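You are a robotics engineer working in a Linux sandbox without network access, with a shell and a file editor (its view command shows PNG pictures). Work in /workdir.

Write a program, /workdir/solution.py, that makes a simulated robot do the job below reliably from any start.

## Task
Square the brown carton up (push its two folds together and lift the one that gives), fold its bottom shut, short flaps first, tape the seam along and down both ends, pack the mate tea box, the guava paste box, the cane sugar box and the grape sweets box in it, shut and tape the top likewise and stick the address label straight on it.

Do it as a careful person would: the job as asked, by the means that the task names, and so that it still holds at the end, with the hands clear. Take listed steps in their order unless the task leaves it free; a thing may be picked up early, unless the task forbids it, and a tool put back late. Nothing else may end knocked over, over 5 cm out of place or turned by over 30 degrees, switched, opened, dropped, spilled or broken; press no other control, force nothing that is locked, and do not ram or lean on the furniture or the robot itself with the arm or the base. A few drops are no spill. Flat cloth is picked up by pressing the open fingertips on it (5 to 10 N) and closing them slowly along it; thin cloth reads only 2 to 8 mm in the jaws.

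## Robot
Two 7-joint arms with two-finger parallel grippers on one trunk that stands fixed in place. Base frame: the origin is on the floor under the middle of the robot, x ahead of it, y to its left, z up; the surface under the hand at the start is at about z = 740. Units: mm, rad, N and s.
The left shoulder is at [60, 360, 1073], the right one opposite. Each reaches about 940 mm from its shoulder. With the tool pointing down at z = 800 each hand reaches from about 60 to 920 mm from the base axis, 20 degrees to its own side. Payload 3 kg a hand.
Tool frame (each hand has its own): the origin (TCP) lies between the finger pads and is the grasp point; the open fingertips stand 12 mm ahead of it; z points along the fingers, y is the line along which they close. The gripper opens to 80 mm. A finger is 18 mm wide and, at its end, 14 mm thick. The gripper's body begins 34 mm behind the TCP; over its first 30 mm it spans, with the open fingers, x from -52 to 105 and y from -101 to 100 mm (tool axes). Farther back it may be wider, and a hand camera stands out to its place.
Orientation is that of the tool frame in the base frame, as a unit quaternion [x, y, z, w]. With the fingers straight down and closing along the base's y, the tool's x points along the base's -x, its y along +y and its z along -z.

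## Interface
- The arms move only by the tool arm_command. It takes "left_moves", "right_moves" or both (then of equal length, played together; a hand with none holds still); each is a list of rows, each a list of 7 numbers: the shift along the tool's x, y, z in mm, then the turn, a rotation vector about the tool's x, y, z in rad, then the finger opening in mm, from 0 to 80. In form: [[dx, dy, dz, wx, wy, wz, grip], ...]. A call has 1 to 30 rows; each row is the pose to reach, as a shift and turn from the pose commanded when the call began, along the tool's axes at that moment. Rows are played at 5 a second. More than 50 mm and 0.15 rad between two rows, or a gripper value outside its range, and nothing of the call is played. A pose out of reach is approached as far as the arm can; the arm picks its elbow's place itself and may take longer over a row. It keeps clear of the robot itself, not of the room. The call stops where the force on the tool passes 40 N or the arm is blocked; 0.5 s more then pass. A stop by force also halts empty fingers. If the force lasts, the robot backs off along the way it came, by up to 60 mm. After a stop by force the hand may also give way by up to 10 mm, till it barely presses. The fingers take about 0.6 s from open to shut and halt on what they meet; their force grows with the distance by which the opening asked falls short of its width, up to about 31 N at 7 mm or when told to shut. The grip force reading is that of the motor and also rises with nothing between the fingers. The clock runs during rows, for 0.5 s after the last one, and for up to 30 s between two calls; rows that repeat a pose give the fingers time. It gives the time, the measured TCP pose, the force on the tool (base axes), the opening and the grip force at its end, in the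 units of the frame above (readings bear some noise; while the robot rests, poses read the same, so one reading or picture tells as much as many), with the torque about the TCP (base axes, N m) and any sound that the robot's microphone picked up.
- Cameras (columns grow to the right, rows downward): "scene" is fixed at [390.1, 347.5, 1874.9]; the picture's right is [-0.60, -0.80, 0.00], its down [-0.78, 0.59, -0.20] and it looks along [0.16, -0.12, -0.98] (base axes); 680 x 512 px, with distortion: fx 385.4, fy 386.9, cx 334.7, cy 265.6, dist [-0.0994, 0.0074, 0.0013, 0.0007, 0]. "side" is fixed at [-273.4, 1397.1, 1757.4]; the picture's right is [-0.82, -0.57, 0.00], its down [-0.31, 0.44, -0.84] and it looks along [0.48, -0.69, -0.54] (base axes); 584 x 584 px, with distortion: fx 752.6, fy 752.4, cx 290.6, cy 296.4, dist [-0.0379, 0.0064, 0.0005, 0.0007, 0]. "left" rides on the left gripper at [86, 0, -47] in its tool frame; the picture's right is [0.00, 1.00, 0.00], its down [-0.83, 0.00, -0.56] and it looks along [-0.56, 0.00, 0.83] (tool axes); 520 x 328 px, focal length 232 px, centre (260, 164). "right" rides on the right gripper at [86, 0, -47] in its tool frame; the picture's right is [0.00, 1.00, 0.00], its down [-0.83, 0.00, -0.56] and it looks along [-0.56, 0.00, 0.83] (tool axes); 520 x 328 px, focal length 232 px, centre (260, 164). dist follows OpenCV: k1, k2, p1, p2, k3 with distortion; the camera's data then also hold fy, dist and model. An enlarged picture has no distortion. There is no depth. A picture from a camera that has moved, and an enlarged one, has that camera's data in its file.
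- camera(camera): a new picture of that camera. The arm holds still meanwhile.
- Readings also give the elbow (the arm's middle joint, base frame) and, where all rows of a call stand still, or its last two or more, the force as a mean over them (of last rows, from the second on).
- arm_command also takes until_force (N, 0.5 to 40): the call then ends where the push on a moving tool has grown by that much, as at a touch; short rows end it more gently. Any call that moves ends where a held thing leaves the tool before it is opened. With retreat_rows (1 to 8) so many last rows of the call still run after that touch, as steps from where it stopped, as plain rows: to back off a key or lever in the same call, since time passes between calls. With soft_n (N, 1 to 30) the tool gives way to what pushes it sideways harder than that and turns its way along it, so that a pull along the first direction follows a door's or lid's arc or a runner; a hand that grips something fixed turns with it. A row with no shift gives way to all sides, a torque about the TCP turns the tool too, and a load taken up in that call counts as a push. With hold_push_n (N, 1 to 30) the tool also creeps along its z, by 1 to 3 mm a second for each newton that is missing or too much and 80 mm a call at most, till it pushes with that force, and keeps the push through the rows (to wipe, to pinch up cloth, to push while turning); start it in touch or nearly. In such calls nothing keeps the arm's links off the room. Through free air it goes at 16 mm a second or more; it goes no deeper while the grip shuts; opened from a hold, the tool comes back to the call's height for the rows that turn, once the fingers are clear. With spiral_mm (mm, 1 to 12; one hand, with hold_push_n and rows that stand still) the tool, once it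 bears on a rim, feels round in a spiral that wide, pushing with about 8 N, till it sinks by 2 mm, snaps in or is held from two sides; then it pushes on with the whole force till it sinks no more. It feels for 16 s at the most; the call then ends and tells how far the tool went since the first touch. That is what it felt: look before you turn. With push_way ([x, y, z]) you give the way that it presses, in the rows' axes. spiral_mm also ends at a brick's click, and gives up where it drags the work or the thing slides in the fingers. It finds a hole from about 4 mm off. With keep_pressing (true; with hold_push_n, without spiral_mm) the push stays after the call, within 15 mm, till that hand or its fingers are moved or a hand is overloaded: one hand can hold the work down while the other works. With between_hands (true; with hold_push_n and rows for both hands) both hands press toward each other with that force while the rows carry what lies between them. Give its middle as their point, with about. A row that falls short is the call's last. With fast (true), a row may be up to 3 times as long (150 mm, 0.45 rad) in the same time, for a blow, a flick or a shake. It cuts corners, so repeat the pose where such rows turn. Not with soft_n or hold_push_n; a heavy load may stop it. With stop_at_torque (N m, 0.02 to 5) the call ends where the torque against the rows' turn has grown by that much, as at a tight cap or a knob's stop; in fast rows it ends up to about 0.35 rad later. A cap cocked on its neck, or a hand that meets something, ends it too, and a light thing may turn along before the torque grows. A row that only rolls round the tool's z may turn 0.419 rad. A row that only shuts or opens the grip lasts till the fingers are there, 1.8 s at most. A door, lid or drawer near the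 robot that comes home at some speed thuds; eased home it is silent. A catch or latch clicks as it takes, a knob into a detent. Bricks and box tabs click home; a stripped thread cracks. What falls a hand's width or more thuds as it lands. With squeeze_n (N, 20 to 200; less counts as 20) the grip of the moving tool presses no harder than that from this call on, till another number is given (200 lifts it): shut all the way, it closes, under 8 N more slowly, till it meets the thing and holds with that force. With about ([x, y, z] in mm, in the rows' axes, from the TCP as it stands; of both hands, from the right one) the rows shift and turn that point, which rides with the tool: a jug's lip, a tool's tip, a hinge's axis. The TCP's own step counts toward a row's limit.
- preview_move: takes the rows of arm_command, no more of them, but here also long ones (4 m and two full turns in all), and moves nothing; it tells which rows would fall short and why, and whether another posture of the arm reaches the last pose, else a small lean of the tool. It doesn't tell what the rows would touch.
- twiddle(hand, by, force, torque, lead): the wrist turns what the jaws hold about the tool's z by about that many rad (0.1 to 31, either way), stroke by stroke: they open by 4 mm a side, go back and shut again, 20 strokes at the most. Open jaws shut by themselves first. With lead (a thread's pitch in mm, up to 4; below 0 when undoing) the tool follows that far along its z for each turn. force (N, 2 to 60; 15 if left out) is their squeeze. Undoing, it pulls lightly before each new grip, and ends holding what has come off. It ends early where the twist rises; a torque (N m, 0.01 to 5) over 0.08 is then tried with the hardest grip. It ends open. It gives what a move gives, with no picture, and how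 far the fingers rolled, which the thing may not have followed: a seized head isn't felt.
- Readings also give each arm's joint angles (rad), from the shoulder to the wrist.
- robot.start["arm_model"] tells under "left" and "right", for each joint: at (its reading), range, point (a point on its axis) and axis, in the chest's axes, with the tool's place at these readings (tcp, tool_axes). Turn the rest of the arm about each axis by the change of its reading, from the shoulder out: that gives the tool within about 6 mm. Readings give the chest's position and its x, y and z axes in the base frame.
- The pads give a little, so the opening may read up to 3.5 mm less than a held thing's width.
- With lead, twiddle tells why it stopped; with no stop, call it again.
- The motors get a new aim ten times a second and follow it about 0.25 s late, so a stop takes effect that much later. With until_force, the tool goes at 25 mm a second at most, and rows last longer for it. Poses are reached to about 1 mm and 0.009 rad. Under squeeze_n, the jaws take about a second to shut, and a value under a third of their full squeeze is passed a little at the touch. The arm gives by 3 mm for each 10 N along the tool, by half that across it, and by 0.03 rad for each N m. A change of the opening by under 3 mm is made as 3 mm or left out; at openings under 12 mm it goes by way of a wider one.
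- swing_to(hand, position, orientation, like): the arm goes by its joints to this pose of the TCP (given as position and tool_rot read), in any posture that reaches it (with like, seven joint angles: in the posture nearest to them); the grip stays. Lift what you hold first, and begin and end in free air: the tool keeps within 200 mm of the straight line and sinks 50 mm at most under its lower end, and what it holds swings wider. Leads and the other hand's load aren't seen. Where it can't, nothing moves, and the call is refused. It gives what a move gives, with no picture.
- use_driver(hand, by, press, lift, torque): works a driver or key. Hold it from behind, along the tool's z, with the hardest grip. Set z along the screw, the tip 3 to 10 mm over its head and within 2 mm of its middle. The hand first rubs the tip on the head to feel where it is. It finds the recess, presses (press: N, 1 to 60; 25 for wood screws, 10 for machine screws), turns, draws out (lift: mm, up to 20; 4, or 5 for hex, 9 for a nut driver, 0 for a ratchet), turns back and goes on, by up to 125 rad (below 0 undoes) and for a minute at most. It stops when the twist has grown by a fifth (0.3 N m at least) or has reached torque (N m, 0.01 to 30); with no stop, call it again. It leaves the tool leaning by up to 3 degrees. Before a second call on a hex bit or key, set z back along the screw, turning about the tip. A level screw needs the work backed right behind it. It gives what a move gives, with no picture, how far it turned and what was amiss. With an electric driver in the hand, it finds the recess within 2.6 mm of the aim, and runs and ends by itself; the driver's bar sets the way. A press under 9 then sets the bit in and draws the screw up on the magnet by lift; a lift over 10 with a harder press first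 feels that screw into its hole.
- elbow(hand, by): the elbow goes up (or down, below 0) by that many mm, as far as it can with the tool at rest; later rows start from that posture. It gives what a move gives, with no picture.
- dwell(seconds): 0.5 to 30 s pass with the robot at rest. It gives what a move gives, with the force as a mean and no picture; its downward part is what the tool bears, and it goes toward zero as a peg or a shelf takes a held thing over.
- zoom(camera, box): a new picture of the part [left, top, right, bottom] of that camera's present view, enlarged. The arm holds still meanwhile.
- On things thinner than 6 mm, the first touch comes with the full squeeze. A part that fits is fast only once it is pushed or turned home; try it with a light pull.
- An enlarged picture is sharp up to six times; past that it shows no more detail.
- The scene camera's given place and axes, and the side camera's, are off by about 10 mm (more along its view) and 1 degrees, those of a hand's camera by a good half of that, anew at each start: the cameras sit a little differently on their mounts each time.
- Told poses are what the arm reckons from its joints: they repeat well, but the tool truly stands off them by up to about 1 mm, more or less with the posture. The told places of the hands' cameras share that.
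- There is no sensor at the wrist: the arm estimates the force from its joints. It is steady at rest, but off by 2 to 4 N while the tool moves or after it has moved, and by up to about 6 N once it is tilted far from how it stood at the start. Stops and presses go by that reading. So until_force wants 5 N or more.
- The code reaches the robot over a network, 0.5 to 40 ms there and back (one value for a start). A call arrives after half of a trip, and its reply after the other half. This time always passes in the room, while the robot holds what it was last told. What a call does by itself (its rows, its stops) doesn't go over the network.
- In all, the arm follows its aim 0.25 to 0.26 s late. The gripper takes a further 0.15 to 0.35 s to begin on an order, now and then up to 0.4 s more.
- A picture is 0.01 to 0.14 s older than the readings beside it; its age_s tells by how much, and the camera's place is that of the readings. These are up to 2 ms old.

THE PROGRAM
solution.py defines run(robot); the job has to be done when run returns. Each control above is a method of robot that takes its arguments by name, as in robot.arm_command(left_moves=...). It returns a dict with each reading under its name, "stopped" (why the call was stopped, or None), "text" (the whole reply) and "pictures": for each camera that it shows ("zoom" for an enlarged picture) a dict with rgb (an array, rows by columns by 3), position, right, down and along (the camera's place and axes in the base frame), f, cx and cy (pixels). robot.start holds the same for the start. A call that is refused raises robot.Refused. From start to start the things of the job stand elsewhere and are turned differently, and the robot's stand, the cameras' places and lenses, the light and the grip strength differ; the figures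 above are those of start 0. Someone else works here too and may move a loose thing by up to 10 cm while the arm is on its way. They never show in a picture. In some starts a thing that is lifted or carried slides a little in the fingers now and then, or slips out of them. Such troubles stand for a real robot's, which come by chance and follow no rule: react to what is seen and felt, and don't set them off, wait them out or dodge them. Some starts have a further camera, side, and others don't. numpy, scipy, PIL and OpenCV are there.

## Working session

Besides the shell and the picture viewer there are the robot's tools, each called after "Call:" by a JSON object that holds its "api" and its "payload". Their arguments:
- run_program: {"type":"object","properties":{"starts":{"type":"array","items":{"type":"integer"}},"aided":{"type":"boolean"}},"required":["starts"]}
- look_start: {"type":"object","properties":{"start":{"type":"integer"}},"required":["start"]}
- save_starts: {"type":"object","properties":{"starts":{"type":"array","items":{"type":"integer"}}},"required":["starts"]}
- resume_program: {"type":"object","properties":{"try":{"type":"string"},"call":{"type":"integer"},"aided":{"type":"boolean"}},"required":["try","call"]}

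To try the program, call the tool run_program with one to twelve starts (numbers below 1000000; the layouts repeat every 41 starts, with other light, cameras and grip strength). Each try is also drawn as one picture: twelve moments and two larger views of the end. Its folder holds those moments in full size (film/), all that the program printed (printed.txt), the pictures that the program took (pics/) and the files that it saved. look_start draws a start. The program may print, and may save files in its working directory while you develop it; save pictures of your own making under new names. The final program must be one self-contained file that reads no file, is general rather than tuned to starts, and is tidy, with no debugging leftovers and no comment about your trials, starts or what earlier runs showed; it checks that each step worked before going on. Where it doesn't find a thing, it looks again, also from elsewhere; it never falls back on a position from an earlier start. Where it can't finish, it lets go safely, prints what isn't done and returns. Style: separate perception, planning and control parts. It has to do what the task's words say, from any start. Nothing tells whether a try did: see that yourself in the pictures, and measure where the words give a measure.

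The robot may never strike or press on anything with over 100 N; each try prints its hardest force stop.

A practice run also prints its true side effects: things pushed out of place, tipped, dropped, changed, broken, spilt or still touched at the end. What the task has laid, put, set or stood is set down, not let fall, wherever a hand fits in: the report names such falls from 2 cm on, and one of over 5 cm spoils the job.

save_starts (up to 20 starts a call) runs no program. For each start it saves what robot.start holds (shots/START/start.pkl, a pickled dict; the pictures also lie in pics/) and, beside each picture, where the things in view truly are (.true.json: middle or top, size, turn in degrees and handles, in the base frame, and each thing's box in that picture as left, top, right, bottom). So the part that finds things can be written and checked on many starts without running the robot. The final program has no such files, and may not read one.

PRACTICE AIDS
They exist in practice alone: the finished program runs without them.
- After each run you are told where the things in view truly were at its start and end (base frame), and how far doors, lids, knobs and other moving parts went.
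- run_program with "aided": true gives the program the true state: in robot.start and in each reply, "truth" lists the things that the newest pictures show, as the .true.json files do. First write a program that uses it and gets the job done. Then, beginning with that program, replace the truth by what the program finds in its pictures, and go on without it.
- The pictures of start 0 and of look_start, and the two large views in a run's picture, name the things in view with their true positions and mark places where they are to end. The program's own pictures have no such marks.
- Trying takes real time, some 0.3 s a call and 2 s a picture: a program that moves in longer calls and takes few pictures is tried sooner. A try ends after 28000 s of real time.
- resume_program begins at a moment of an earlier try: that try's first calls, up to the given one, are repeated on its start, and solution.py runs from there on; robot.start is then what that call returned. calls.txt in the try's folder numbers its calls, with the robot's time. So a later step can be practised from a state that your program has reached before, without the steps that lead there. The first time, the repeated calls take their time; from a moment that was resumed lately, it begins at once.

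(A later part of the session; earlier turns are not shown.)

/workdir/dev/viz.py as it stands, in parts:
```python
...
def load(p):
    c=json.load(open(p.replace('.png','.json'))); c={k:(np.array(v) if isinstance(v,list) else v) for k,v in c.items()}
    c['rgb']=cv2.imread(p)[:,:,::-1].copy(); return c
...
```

```bash
cd /workdir; ls; ls dev; cat dev/build.sh dev/pr.sh
```

```text
__pycache__
dev
pics
runs
shots
solution.py
start0
build.sh
e1.py
e2.py
fl.py
flip.py
gun.py
kin.py
lib.py
m.png
m0.png
m1.png
mont.py
pr.sh
sq.py
summ.py
summ2.py
t1.py
t2.py
t3.py
t4.py
t5.py
t6.py
viz.py
#!/bin/bash
# usage: [R=030] build.sh exp.py  -> solution.py = lib + experiment (+ commanded poses of run R, for resuming)
cd /workdir/dev; cat lib.py "$@" > ../solution.py
if [ -n "$R" ]; then f=$(find ../runs/${R}_* -name state.json | head -1); echo "STATES=json.loads('''$(cat $f)''')" >> ../solution.py; fi
python3 -m py_compile ../solution.py && echo built
#!/bin/bash
# last run's printed output, compact
d=$(ls -d /workdir/runs/*/ | tail -${2:-1} | head -1); cut -c1-260 $d/printed.txt | ${1:-cat}
```

```bash
cd /workdir; cat dev/lib.py dev/sq.py dev/fl.py dev/gun.py dev/flip.py dev/e1.py
```

```text
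import numpy as np, time, json, pickle
import cv2
from scipy.spatial.transform import Rotation as Rot, Slerp
np.set_printoptions(precision=1,suppress=True,linewidth=200)
V=lambda *a: np.array(a,float)
def unit(v): v=np.asarray(v,float); return v/np.linalg.norm(v)
def T(R=None,p=(0,0,0)):
    M=np.eye(4)
    if R is not None: M[:3,:3]=R
    M[:3,3]=p; return M
def rot(ax,deg): return Rot.from_rotvec(unit(ax)*np.radians(deg)).as_matrix()
Rx=lambda d:rot((1,0,0),d); Ry=lambda d:rot((0,1,0),d); Rz=lambda d:rot((0,0,1),d)
DOWN=np.diag([-1.,1,-1])
def axes(z,y=None,x=None):
    z=unit(z)
    if y is not None:
        y=unit(y-z*np.dot(y,z)); x=np.cross(y,z)
    else:
        x=unit(x-z*np.dot(x,z)); y=np.cross(z,x)
    return np.c_[x,y,z]
def inv(M): return T(M[:3,:3].T,-M[:3,:3].T@M[:3,3])
def app(M,p): return np.asarray(p,float)@M[:3,:3].T+M[:3,3]
def shift(M,d): N=M.copy(); N[:3,3]+=d; return N
def local(M,d): return M@T(None,d)
def about(M,pt,ax,deg):
    R=rot(ax,deg); pt=np.asarray(pt,float); return T(R,pt-R@pt)@M
def blend(A,B,s):
    w=Rot.from_matrix(A[:3,:3].T@B[:3,:3]).as_rotvec()
    return T(A[:3,:3]@Rot.from_rotvec(w*s).as_matrix(),A[:3,3]+(B[:3,3]-A[:3,3])*s)
def gap(A,B): return np.linalg.norm(A[:3,3]-B[:3,3]),Rot.from_matrix(A[:3,:3].T@B[:3,:3]).magnitude()
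CAM_P=V(86,0,-47); CAM_R=np.c_[V(0,1,0),V(-.8271,0,-.562),V(-.562,0,.8271)]
def look_pose(target,along,dist,down=(1,0,0)):
    a=unit(along); d=unit(np.asarray(down,float)-a*np.dot(down,a)); r=np.cross(d,a)
    R=np.c_[r,d,a]@CAM_R.T; R=Rot.from_matrix(R).as_matrix()
    return T(R,np.asarray(target,float)-a*dist-R@CAM_P)
HANDS=('left','right')
class Bot:
    def __init__(s,robot):
        s.r=robot; s.last=robot.start; s.truth={}; s.n=0
        s.cmd={h:s.pose(h) for h in HANDS}; s.grip={h:float(min(80,max(0,s.last[h+'_grip_width']))) for h in HANDS}
        s.note(robot.start); s.log=dict(globals().get('STATES',{}))
        st=s.log.get('%.1f'%s.last['clock'])
        if st: s.cmd={h:np.array(v) for h,v in st[0].items()}; s.grip=dict(st[1]); print('state restored')
    def keep(s):
        s.log['%.1f'%s.last['clock']]=[{h:v.round(5).tolist() for h,v in s.cmd.items()},dict(s.grip)]; json.dump(s.log,open('state.json','w'))
    def note(s,r):
        if 'truth' in r:
            t=r['truth']; t=t['things'] if isinstance(t,dict) else t
            s.fresh={o['name']:o for o in t}; s.truth.update(s.fresh)
        if 'left_position' in r: s.last=r
        return r
    def call(s,name,**k):
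        s.n+=1
        return s.note(getattr(s.r,name)(**k))
    def pose(s,h): return T(Rot.from_quat(s.last[h+'_tool_rot']).as_matrix(),s.last[h+'_position'])
    def force(s,h): return np.array(s.last[h+'_contact_force'])
    def width(s,h): return s.last[h+'_grip_width']
    def joints(s,h): return np.array(s.last[h+'_joint angles'])
    def show(s,tag=''):
        r=s.last
        extra=[l for l in r['text'].split('\n') if not l.startswith(('stops so far','stopped in','clock','left_','right_','chest','left joints','right joints'))]
        print('#%d %s t=%.0f'%(s.n,tag,r['clock']),' | '.join('%s p=%s F=%s w=%.1f'%(h[0],s.pose(h)[:3,3],s.force(h),s.width(h)) for h in HANDS),r['stopped'] or '',extra or '')
    def swing(s,h,P,like=None):
        k={} if like is None else dict(like=[float(v) for v in like])
        r=s.call('swing_to',hand=h,position=P[:3,3].tolist(),orientation=Rot.from_matrix(P[:3,:3]).as_quat().tolist(),**k)
        s.cmd[h]=s.pose(h) if r['stopped'] else P.copy()
        s.keep(); return r
    def go(s,left=None,right=None,gl=None,gr=None,step=30,turn=0.12,hold=0,**opt):
        """left/right: pose or list of poses (equal length), played together"""
        P={h:(None if p is None else [p] if isinstance(p,np.ndarray) else list(p)) for h,p in (('left',left),('right',right))}
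        for h,g in (('left',gl),('right',gr)):
            if g is not None:
                s.grip[h]=g
        n=max([len(p) for p in P.values() if p] or [1])
        for h,g in (('left',gl),('right',gr)):
            if g is not None and P[h] is None: P[h]=[s.cmd[h]]*n
        P={h:p for h,p in P.items() if p}
        rows={h:[] for h in P}; prev={h:s.cmd[h] for h in P}
        for i in range(n):
            m=max(1,int(np.ceil(max(max(gap(prev[h],P[h][i])[0]/step,gap(prev[h],P[h][i])[1]/turn) for h in P)-1e-6)))
            for h in P:
                rows[h]+=[blend(prev[h],P[h][i],(j+1)/m) for j in range(m)]; prev[h]=P[h][i]
        for h in P: rows[h]+=[rows[h][-1]]*hold
        N=len(next(iter(rows.values()))); k=int(np.ceil(N/30)); size=int(np.ceil(N/k))
        for a in range(0,N,size):
            args={}
            for h in P:
                I=inv(s.cmd[h]); out=[]
                for Q in rows[h][a:a+size]:
                    D=I@Q; out.append([*map(float,D[:3,3]),*map(float,Rot.from_matrix(D[:3,:3]).as_rotvec()),float(s.grip[h])])
                args[h+'_moves']=out
            r=s.call('arm_command',**args,**opt)
            soft=any(k in opt for k in('soft_n','hold_push_n'))
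            for h in P: s.cmd[h]=s.pose(h) if (r['stopped'] or soft) else rows[h][a:a+size][-1]
            s.keep()
            if r['stopped']: break
        return r
    def move(s,h,P=None,g=None,**k):
        return s.go(**{h:P,'g'+h[0]:g},**k)
    def pic(s,c): return s.call('camera',camera=c)['pictures'][c]
    def zoom(s,c,box): return s.call('zoom',camera=c,box=[int(v) for v in box])['pictures']['zoom']
    def zoom_at(s,c,pt,half):
        cam=s.r.start['pictures'][c] if c in s.r.start.get('pictures',{}) else None
        if cam is None: cam=s.__dict__.setdefault('_cams',{}).get(c) or s.pic(c); s._cams[c]=cam
        d=np.asarray(pt,float)-cam['position']; z=d@cam['along']
        u=cam['cx']+cam['f']*(d@cam['right'])/z; v=cam['cy']+cam['f']*(d@cam['down'])/z
        H,W=cam['rgb'].shape[:2]; a=half*cam['f']/z; b=a*H/W
        return s.zoom(c,[max(0,u-a),max(0,v-b),min(W,u+a),min(H,v+b)])
    def carton(s,tag=''):
        t=s.fresh; c=t.get('brown carton')
        d={''.join(w[0] for w in k.replace('brown carton ','').replace(' flap','').split()):v['now'] for k,v in sorted(t.items()) if 'now' in v}
        print('  ',tag,'carton',c and '%s yaw %s tilt %s'%(c['centre'],c['yaw'],c['tilt']),' '.join('%s=%.1f'%kv for kv in d.items()))
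def tip(R,p): return T(R,np.asarray(p,float)-R[:,2]*10)
def square(b,table):
    R0=Rz(-90)@DOWN; RR0=Rz(90)@DOWN
    c=b.truth['brown carton']; X,Y=c['centre'][:2]
    b.go(left=T(R0,(X-25,Y+135,900)),right=T(RR0,(X-25,Y-280,900)),gl=30,gr=30); b.pic('scene')
    def fin(t,side,y,z,below=0):
        R=Rx(-t)@(R0 if side>0 else RR0)
        return tip(R,V(X-25,y,z)+9*R[:,0]+below*R[:,2])
    b.go(left=fin(4.5,1,Y+116,790),right=fin(4.5,-1,Y-266,790),step=30)
    b.go(left=fin(4.5,1,Y+116,743),right=fin(4.5,-1,Y-266,742),hold=1,step=8); b.show()
    st=dict(pre=0)
    def place(th,lift,tl,tr,pre,below):
        H=V(Y-110,744); a=np.radians(lift); h=np.radians(th/2)
        L=H+220*V(np.cos(a),np.sin(a)); R=H+150*V(-np.cos(np.radians(th)-a),np.sin(np.radians(th)-a))
        u=unit(L-R); L=L+u*(3.6*np.sin(h)-pre); R=R-u*(3.6*np.sin(h)-pre)
        return fin(tl,1,L[0],L[1],below[0]),fin(tr,-1,R[0],R[1],below[1])
    def force():
        u=unit(b.pose('left')[:3,3]-b.pose('right')[:3,3]); return (b.force('left')-b.force('right'))@u/2
    for F,n in ((12,1),(28,1),(32,1)):
        st['pre']+=(F-force())*.45
        l,r=place(2,0,4.5,4.5,st['pre'],(1,7)); b.go(left=l,right=r,hold=1,step=4); print(force())
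    def step(th,lift,tl,tr,F):
        st['pre']+=np.clip((F-force())*.45,-6,2) if F else 0
        l,r=place(th,lift,tl,tr,st['pre'],(min(6,1+max(0,lift)*2) if th<40 else 6,7+min(3,lift) if th<40 else 10)); b.go(left=l,right=r,hold=1,step=12); print(th,'F %.1f pre %.1f'%(force(),st['pre']),b.force('left'),b.force('right'),b.last['stopped']); b.carton()
    for row in table: step(*row)
    return step
UP=V(0,0,1)
def flapfinger(pivot,inward,phi,r,R,gapmm=0,half=14):
    """tool pose whose fingertip block touches the flap's outer face at radius r"""
    a=np.radians(phi); d=inward*np.sin(a)+UP*np.cos(a); n=-inward*np.cos(a)+UP*np.sin(a)
    corners=np.array([[sx*9,sy*half,10] for sx in(-1,1) for sy in(-1,1)])@R.T
    low=(corners@n).min()
    return T(R,pivot+d*r+n*(1.8+gapmm-low)-d*(R[:,2]@d)*10)
def leaned(inward,lean):
    """closing axis along the hinge, camera outward, top leaning outward"""
    a=np.radians(lean); return axes(-UP*np.cos(a)+inward*np.sin(a),x=-inward)
def flap(b,name):
    f=b.truth['brown carton %s flap'%name]; return np.array(f['pivot']),np.array(f['axis']),f['now']
def edgeon(inward,lean,cam):
    """closing axis across the hinge, top leaning outward, camera toward cam"""
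    a=np.radians(lean); return axes(-UP*np.cos(a)+inward*np.sin(a),x=cam)
def both(b,ps,**k):
    if isinstance(ps,dict): ps=[ps]
    return b.go(left=[p['left'] for p in ps],right=[p['right'] for p in ps],**k)
up=lambda d,z:{h:shift(v,V(0,0,z)) for h,v in d.items()}
ROLLER=V(235,-33,0)
def gunpose(t,roller,th):
    t=unit(t); n=V(0,0,-1); gz=np.cross(t,n); a=np.radians(th)
    gx=n*np.cos(a)+t*np.sin(a); R=np.c_[gx,np.cross(gz,gx),gz]
    return T(R,np.asarray(roller,float)-R@ROLLER)
GRASP=T(DOWN,(55,0,2))
def gunline(b,tag=''):
    g=b.truth['red tape gun']; print('   gun',tag,g['centre'],g['yaw'],g['tilt'],g['handles'],'M',b.last['right_moment'],'gf',b.last['right_grip_force'],'in hand',app(inv(b.pose('right')),g['handles'][0]),app(inv(b.pose('right')),g['centre']))
def takegun(b,lean=12):
    for k in range(3):
        g=b.truth['red tape gun']; G=T(Rz(g['yaw']),g['handles'][0]); P=G@GRASP@T(Rx(lean))
        b.move('right',local(P,V(0,0,-100)),g=50); b.move('right',local(P,V(0,0,-25))); b.move('right',P,hold=1,step=5); b.show()
        b.move('right',g=0,hold=3); b.show(); gunline(b)
        b.move('right',shift(P,V(0,0,40)),step=10,hold=2); b.show(); gunline(b)
        if b.width('right')>15: break
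    b.move('right',shift(P,V(0,0,250)),hold=2); b.show(); gunline(b)
    return P
def brief(b,tag=''):
    r=b.last; t=b.truth; c=t['brown carton']; G=b.pose('right')@inv(GRASP)
    fl=' '.join('%s=%.0f'%(k.split()[2][0]+k.split()[3][0],v['now']) for k,v in sorted(t.items()) if 'flap' in k and abs(v['now'])>5)
    heard=[l for l in r['text'].split('\n') if l.startswith('heard')]
    print('#%d %s roller%s F%s M%.2f w%.1f | L F%s | %s y%.0f t%.0f %s'%(b.n,tag,app(G,ROLLER),b.force('right'),r['right_moment'][0],b.width('right'),b.force('left'),c['centre'],c['yaw'],c['tilt'],fl),r['stopped'] or '',*heard)
def flipR(s,rho,lean):
    R=axes(V(0,-s,0),x=V(0,0,-1)); R=Ry(rho)@R
    return R@Ry(lean)
def onwall(R,pt,n,half=54):
    c=np.array([[sx*9,sy*half,10] for sx in(-1,1) for sy in(-1,1)])@R.T
    return T(R,pt-R[:,2]*10+n*((R[:,2]*10)@n-(c@n).min()))
def two(b,tag=''):
    c=b.truth['brown carton']; t=b.truth
    fl=' '.join('%s=%.0f'%(k.split()[2][0]+k.split()[3][0],v['now']) for k,v in sorted(t.items()) if 'flap' in k and 'top' in k)
    heard=[l for l in b.last['text'].split('\n') if l.startswith('heard')]
    print('#%d %s L%s F%s R%s F%s | %s y%.0f t%.0f %s'%(b.n,tag,b.pose('left')[:3,3],b.force('left'),b.pose('right')[:3,3],b.force('right'),c['centre'],c['yaw'],c['tilt'],fl),b.last['stopped'] or '',*heard)
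def flip(b,X,Y):
    def P(rho,lean,z,gap):
        return {h:onwall(flipR(s,rho,lean),V(X,Y+s*(113.6+gap),z),V(0,s,0)) for h,s in(('left',1),('right',-1))}
    b.go(left=shift(b.cmd['left'],V(0,0,max(0,1100-b.cmd['left'][2,3]))),right=shift(b.cmd['right'],V(0,0,max(0,1100-b.cmd['right'][2,3]))),gl=80,gr=80)
    p=P(0,45,1050,60)
    b.swing('left',p['left'],like=[0.4,0.4,-0.4,2.1,1.4,1.3,-2.5]); b.swing('right',p['right'],like=[0.5,0.5,-0.2,2.1,1.5,1.1,-2.4]); two(b)
    both(b,P(0,45,861,20),step=40); two(b)
    both(b,P(0,45,861,-4),step=5,hold=1); two(b,'squeeze')
    both(b,[P(0,45,880,-4),P(0,30,910,-4),P(0,15,930,-4),P(0,0,940,-4)],hold=1); two(b,'up')
    both(b,[P(r,0,940,-4) for r in range(6,181,6)],turn=.14,hold=1); two(b,'rolled'); b.pic('side')
    both(b,[P(180,-12,900,-4),P(180,-25,835,-4)],hold=1); two(b,'low')
    both(b,P(180,-25,818,-4),step=5,hold=1); two(b,'down')
    both(b,P(180,-25,818,20),step=5,hold=1); two(b,'off')
    both(b,P(180,-25,1050,70),step=40); two(b,'clear')
def run(robot):
    b=Bot(robot); b.pic('scene'); b.pic('side'); X,Y=602,76
    for name,y,z in(('mate tea box',-45,906),('guava paste box',45,945)):
        o=b.truth[name]; c=np.array(o['centre']); yaw=(o['yaw']+90)%180-90; L,Wd,Hh=o['size']
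        P=T(Rz(yaw)@DOWN,c+V(0,0,Hh/2-6))
        b.move('left',shift(P,V(0,0,150)),g=80,step=45); b.move('left',shift(P,V(0,0,30))); b.move('left',P,step=8); b.move('left',g=0,hold=5,squeeze_n=20); b.show()
        f0=b.force('left')
        b.move('left',shift(P,V(0,0,260)),hold=2); b.show(); b.move('left',T(DOWN,(X,Y+y,1020))); b.move('left',T(DOWN,(X,Y+y,z)),step=15,hold=1); b.show()
        b.move('left',g=Wd+6,hold=3); b.show(); b.move('left',T(DOWN,(X,Y+y,1020))); b.move('left',T(DOWN,(500,400,1020)),step=45); b.pic('scene'); print(b.truth[name])
    b.zoom_at('scene',(X,Y,850),200)
```

```bash
cd /workdir; python3 - <<'E'
import json
t=json.load(open('shots/0/pics/000_scene.true.json'))
t=t['things'] if isinstance(t,dict) else t
for o in t: print(json.dumps(o))
E
ls runs | tail -8; ls shots/0/pics; cat dev/viz.py dev/kin.py dev/t3.py dev/mont.py
```

```text
{"name": "brown carton", "centre": [575.0, 155.0, 742.0], "size": [220.0, 121.0, 4.0], "yaw": -90.0, "tilt": 0, "foot_top_z": [740.0, 743.0]}
{"name": "mate tea box", "centre": [506.0, 385.0, 759.0], "size": [100.0, 56.0, 38.0], "yaw": -136.0, "tilt": 0, "foot_top_z": [740.0, 778.0]}
{"name": "brown carton inside", "top": [520.0, 155.0, 818.0], "size": [208.0, 138.0], "yaw": -90.0}
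{"name": "guava paste box", "centre": [439.0, 528.0, 757.0], "size": [95.0, 54.0, 34.0], "yaw": 87.0, "tilt": 0, "foot_top_z": [740.0, 774.0], "box": [249, 348, 288, 384]}
{"name": "cane sugar box", "centre": [619.0, 355.0, 755.0], "size": [90.0, 52.0, 30.0], "yaw": -63.0, "tilt": 0, "foot_top_z": [740.0, 770.0], "box": [268, 262, 297, 285]}
{"name": "grape sweets box", "centre": [719.0, 391.0, 756.0], "size": [95.0, 50.0, 32.0], "yaw": 103.0, "tilt": 0, "foot_top_z": [740.0, 772.0], "box": [235, 242, 270, 278]}
{"name": "address label", "centre": [565.0, -370.0, 815.0], "size": [76.0, 114.0, 0.0], "yaw": -90.0, "tilt": 0, "foot_top_z": [814.0, 816.0], "box": [463, 131, 502, 158]}
{"name": "brown carton back top flap", "centre": [674.0, 5.0, 751.0], "handles": [[704.0, 5.0, 751.0]], "moves": "turns", "axis": [0.0, 1.0, 0.0], "pivot": [636.0, 5.0, 751.0], "now": 0.0, "shut_open": [90.0, 0.0], "box": [330, 171, 399, 228]}
{"name": "brown carton back wall", "centre": [575.0, 5.0, 751.0], "moves": "turns", "axis": [-1.0, 0.0, 0.0], "pivot": [575.0, -105.0, 749.0], "now": 178.0, "shut_open": [90.0, 0.0], "box": [343, 188, 424, 261]}
{"name": "red tape gun", "centre": [614.0, -218.0, 769.0], "size": [307.0, 125.0, 58.0], "yaw": 5.0, "tilt": 0, "foot_top_z": [740.0, 798.0], "handles": [[522.0, -243.0, 769.0]], "box": [448, 186, 475, 207]}
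{"name": "brown carton back bottom flap", "centre": [476.0, 5.0, 751.0], "handles": [[446.0, -31.0, 751.0]], "moves": "turns", "axis": [0.0, -1.0, 0.0], "pivot": [514.0, 5.0, 751.0], "now": 0.0, "shut_open": [90.0, 0.0], "box": [369, 219, 439, 280]}
{"name": "brown carton front top flap", "centre": [674.0, 155.0, 742.0], "handles": [[704.0, 155.0, 742.0]], "moves": "turns", "axis": [0.0, -1.0, 0.0], "pivot": [636.0, 155.0, 742.0], "now": 0.0, "shut_open": [90.0, 0.0], "box": [290, 211, 344, 239]}
{"name": "brown carton left top flap", "centre": [670.0, 190.0, 748.0], "handles": [[700.0, 190.0, 748.0]], "moves": "turns", "axis": [0.0, 1.0, -0.03], "pivot": [632.0, 190.0, 748.0], "now": 0.0, "shut_open": [90.0, 0.0], "box": [291, 212, 344, 259]}
{"name": "brown carton left bottom flap", "centre": [480.0, 190.0, 748.0], "handles": [[450.0, 166.0, 749.0]], "moves": "turns", "axis": [0.0, -1.0, 0.03], "pivot": [518.0, 190.0, 748.0], "now": 0.0, "shut_open": [90.0, 0.0], "box": [335, 261, 382, 300]}
{"name": "table football ball", "centre": [557.0, 554.0, 763.0], "size": [33.0, 33.0, 34.0], "yaw": -176.0, "tilt": 45, "foot_top_z": [734.0, 792.0], "box": [232, 332, 244, 345]}
{"name": "brown carton left wall", "centre": [575.0, 190.0, 748.0], "moves": "turns", "axis": [-1.0, 0.0, 0.0], "pivot": [575.0, 115.0, 749.0], "now": 2.0, "shut_open": [90.0, 0.0], "box": [304, 230, 367, 281]}
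031_start0
032_start0
033_start0
034_start0
035_start0
036_start0
037_start0
038_start0
000_left.json
000_left.png
000_left.true.json
000_right.json
000_right.png
000_right.true.json
000_scene.json
000_scene.png
000_scene.true.json
000_side.json
000_side.png
000_side.true.json
import json,numpy as np,cv2
def load(p):
    c=json.load(open(p.replace('.png','.json'))); c={k:(np.array(v) if isinstance(v,list) else v) for k,v in c.items()}
    c['rgb']=cv2.imread(p)[:,:,::-1].copy(); return c
def project(c,P):
    d=np.asarray(P,float)-c['position']; z=d@c['along']; x=d@c['right']/z; y=d@c['down']/z
    if 'dist' in c:
        k1,k2,p1,p2,k3=c['dist']; r=x*x+y*y; g=1+k1*r+k2*r*r+k3*r**3
        x,y=x*g+2*p1*x*y+p2*(r+2*x*x),y*g+p1*(r+2*y*y)+2*p2*x*y
    return np.stack([c['cx']+c['f']*x,c['cy']+c.get('fy',c['f'])*y],-1)
def ortho(c,z,x0,x1,y0,y1,k=4,grid=10):
    xs=np.arange(x1,x0,-1/k); ys=np.arange(y1,y0,-1/k)
    Y,X=np.meshgrid(ys,xs); uv=project(c,np.stack([X,Y,np.full_like(X,z)],-1)).astype(np.float32)-.5
    im=cv2.remap(c['rgb'],uv[...,0],uv[...,1],cv2.INTER_CUBIC)
    if grid:
        o=im.copy()
        for x in range(int(np.ceil(x0/grid))*grid,x1,grid):
            cv2.line(o,(0,int((x1-x)*k)),(im.shape[1],int((x1-x)*k)),(255,255,0),1)
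        for y in range(int(np.ceil(y0/grid))*grid,y1,grid):
            cv2.line(o,(int((y1-y)*k),0),(int((y1-y)*k),im.shape[0]),(255,255,0),1)
        im=cv2.addWeighted(im,.75,o,.25,0)
        for x in range(int(np.ceil(x0/grid))*grid,x1,grid): cv2.putText(im,str(x),(0,int((x1-x)*k)),0,.35,(255,255,0))
        for y in range(int(np.ceil(y0/grid))*grid,y1,grid): cv2.putText(im,str(y),(int((y1-y)*k),10),0,.35,(255,255,0))
    return im
def save(im,p='/workdir/dev/m.png'): cv2.imwrite(p,np.ascontiguousarray(im[:,:,::-1]))
def hcat(ims):
    h=max(i.shape[0] for i in ims); return np.hstack([np.pad(i,((0,h-i.shape[0]),(0,2),(0,0))) for i in ims])
def vcat(ims):
    w=max(i.shape[1] for i in ims); return np.vstack([np.pad(i,((0,2),(0,w-i.shape[1]),(0,0))) for i in ims])
class Kin:
    def __init__(s,start,h):
        m=start['arm_model'][h]; s.at=np.array(m['at']); s.rng=np.array(m['range']); s.pt=np.array(m['point'])+V(0,0,1073); s.ax=np.array([unit(a) for a in m['axis']])
        s.home=T(Rot.from_matrix(np.array(m['tool_axes']).T).as_matrix(),np.array(m['tcp'])+V(0,0,1073))
        s.K=np.array([[[0,-a[2],a[1]],[a[2],0,-a[0]],[-a[1],a[0],0]] for a in s.ax]); s.K2=s.K@s.K
    def fk(s,q,full=False):
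        d=q-s.at; Rs=np.eye(3)+np.sin(d)[:,None,None]*s.K+(1-np.cos(d))[:,None,None]*s.K2
        R=np.eye(3); p=np.zeros(3); A=np.empty((7,3)); P=np.empty((7,3))
        for i in range(7):
            A[i]=R@s.ax[i]; P[i]=R@s.pt[i]+p; R=R@Rs[i]; p=P[i]-R@s.pt[i]
        M=T(R,p)@s.home
        return (M,A,P) if full else M
    def ik(s,G,q,it=60,centre=0.15):
        q=np.array(q,float); mid=s.rng.mean(1); half=(s.rng[:,1]-s.rng[:,0])/2
        for k in range(it):
            M,A,P=s.fk(q,True)
            e=np.r_[(G[:3,3]-M[:3,3])/300,Rot.from_matrix(G[:3,:3]@M[:3,:3].T).as_rotvec()]
            J=np.vstack([np.cross(A,M[:3,3]-P).T/300,A.T]); Ji=J.T@np.linalg.inv(J@J.T+1e-3*np.eye(6))
            u=(q-mid)/half; g=-centre*u**5*(k<it-6)
            dq=Ji@e+g-Ji@(J@g); dq*=min(1,.4/max(1e-9,abs(dq).max()))
            q=np.clip(q+dq,s.rng[:,0],s.rng[:,1])
            if abs(dq).max()<1e-3: break
        d,a=gap(s.fk(q),G)
        return q,d+300*a,np.minimum(q-s.rng[:,0],s.rng[:,1]-q).min()
exec(open('dev/lib.py').read()); exec(open('dev/kin.py').read())
np.set_printoptions(precision=2)
s=pickle.load(open('shots/0/start.pkl','rb')); K={h:Kin(s,h) for h in HANDS}
def best(h,G,n=30,seed=0):
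    k=K[h]; rng=np.random.default_rng(seed); out=[]
    for i in range(n):
        q0=k.at+rng.normal(0,.8,7) if i else k.at
        q,e,m=k.ik(G,np.clip(q0,k.rng[:,0],k.rng[:,1]))
        if e<2: out.append((m,q))
    out.sort(key=lambda t:-t[0]); return out
if __name__=='__main__':
  for yaw in (0,20,40):
   for cam in(-1,1):
    G=T(Rz(yaw)@axes(V(1,0,0),x=V(0,cam,0)),(463,119,891))
    for m,q in best('right',G)[:3]: print(yaw,cam,'%.2f'%m,q,K['right'].fk(q,True)[2][3].round())
import sys
from PIL import Image, ImageDraw
def mont(files,out,cols=2,rot=0,scale=1.0):
    ims=[Image.open(f).convert('RGB') for f in files]
    if rot: ims=[i.rotate(rot,expand=True) for i in ims]
    if scale!=1: ims=[i.resize((int(i.width*scale),int(i.height*scale)),Image.LANCZOS) for i in ims]
    w=max(i.width for i in ims);h=max(i.height for i in ims)
    rows=(len(ims)+cols-1)//cols
    M=Image.new('RGB',(w*cols,h*rows))
    for k,i in enumerate(ims):
        ImageDraw.Draw(i).text((3,3),files[k].split('/')[-1],fill=(255,255,0))
        M.paste(i,((k%cols)*w,(k//cols)*h))
    M.save(out)
if __name__=='__main__':
    mont(sys.argv[4:],'/workdir/dev/m.png',int(sys.argv[1]),int(sys.argv[2]),float(sys.argv[3]))
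```

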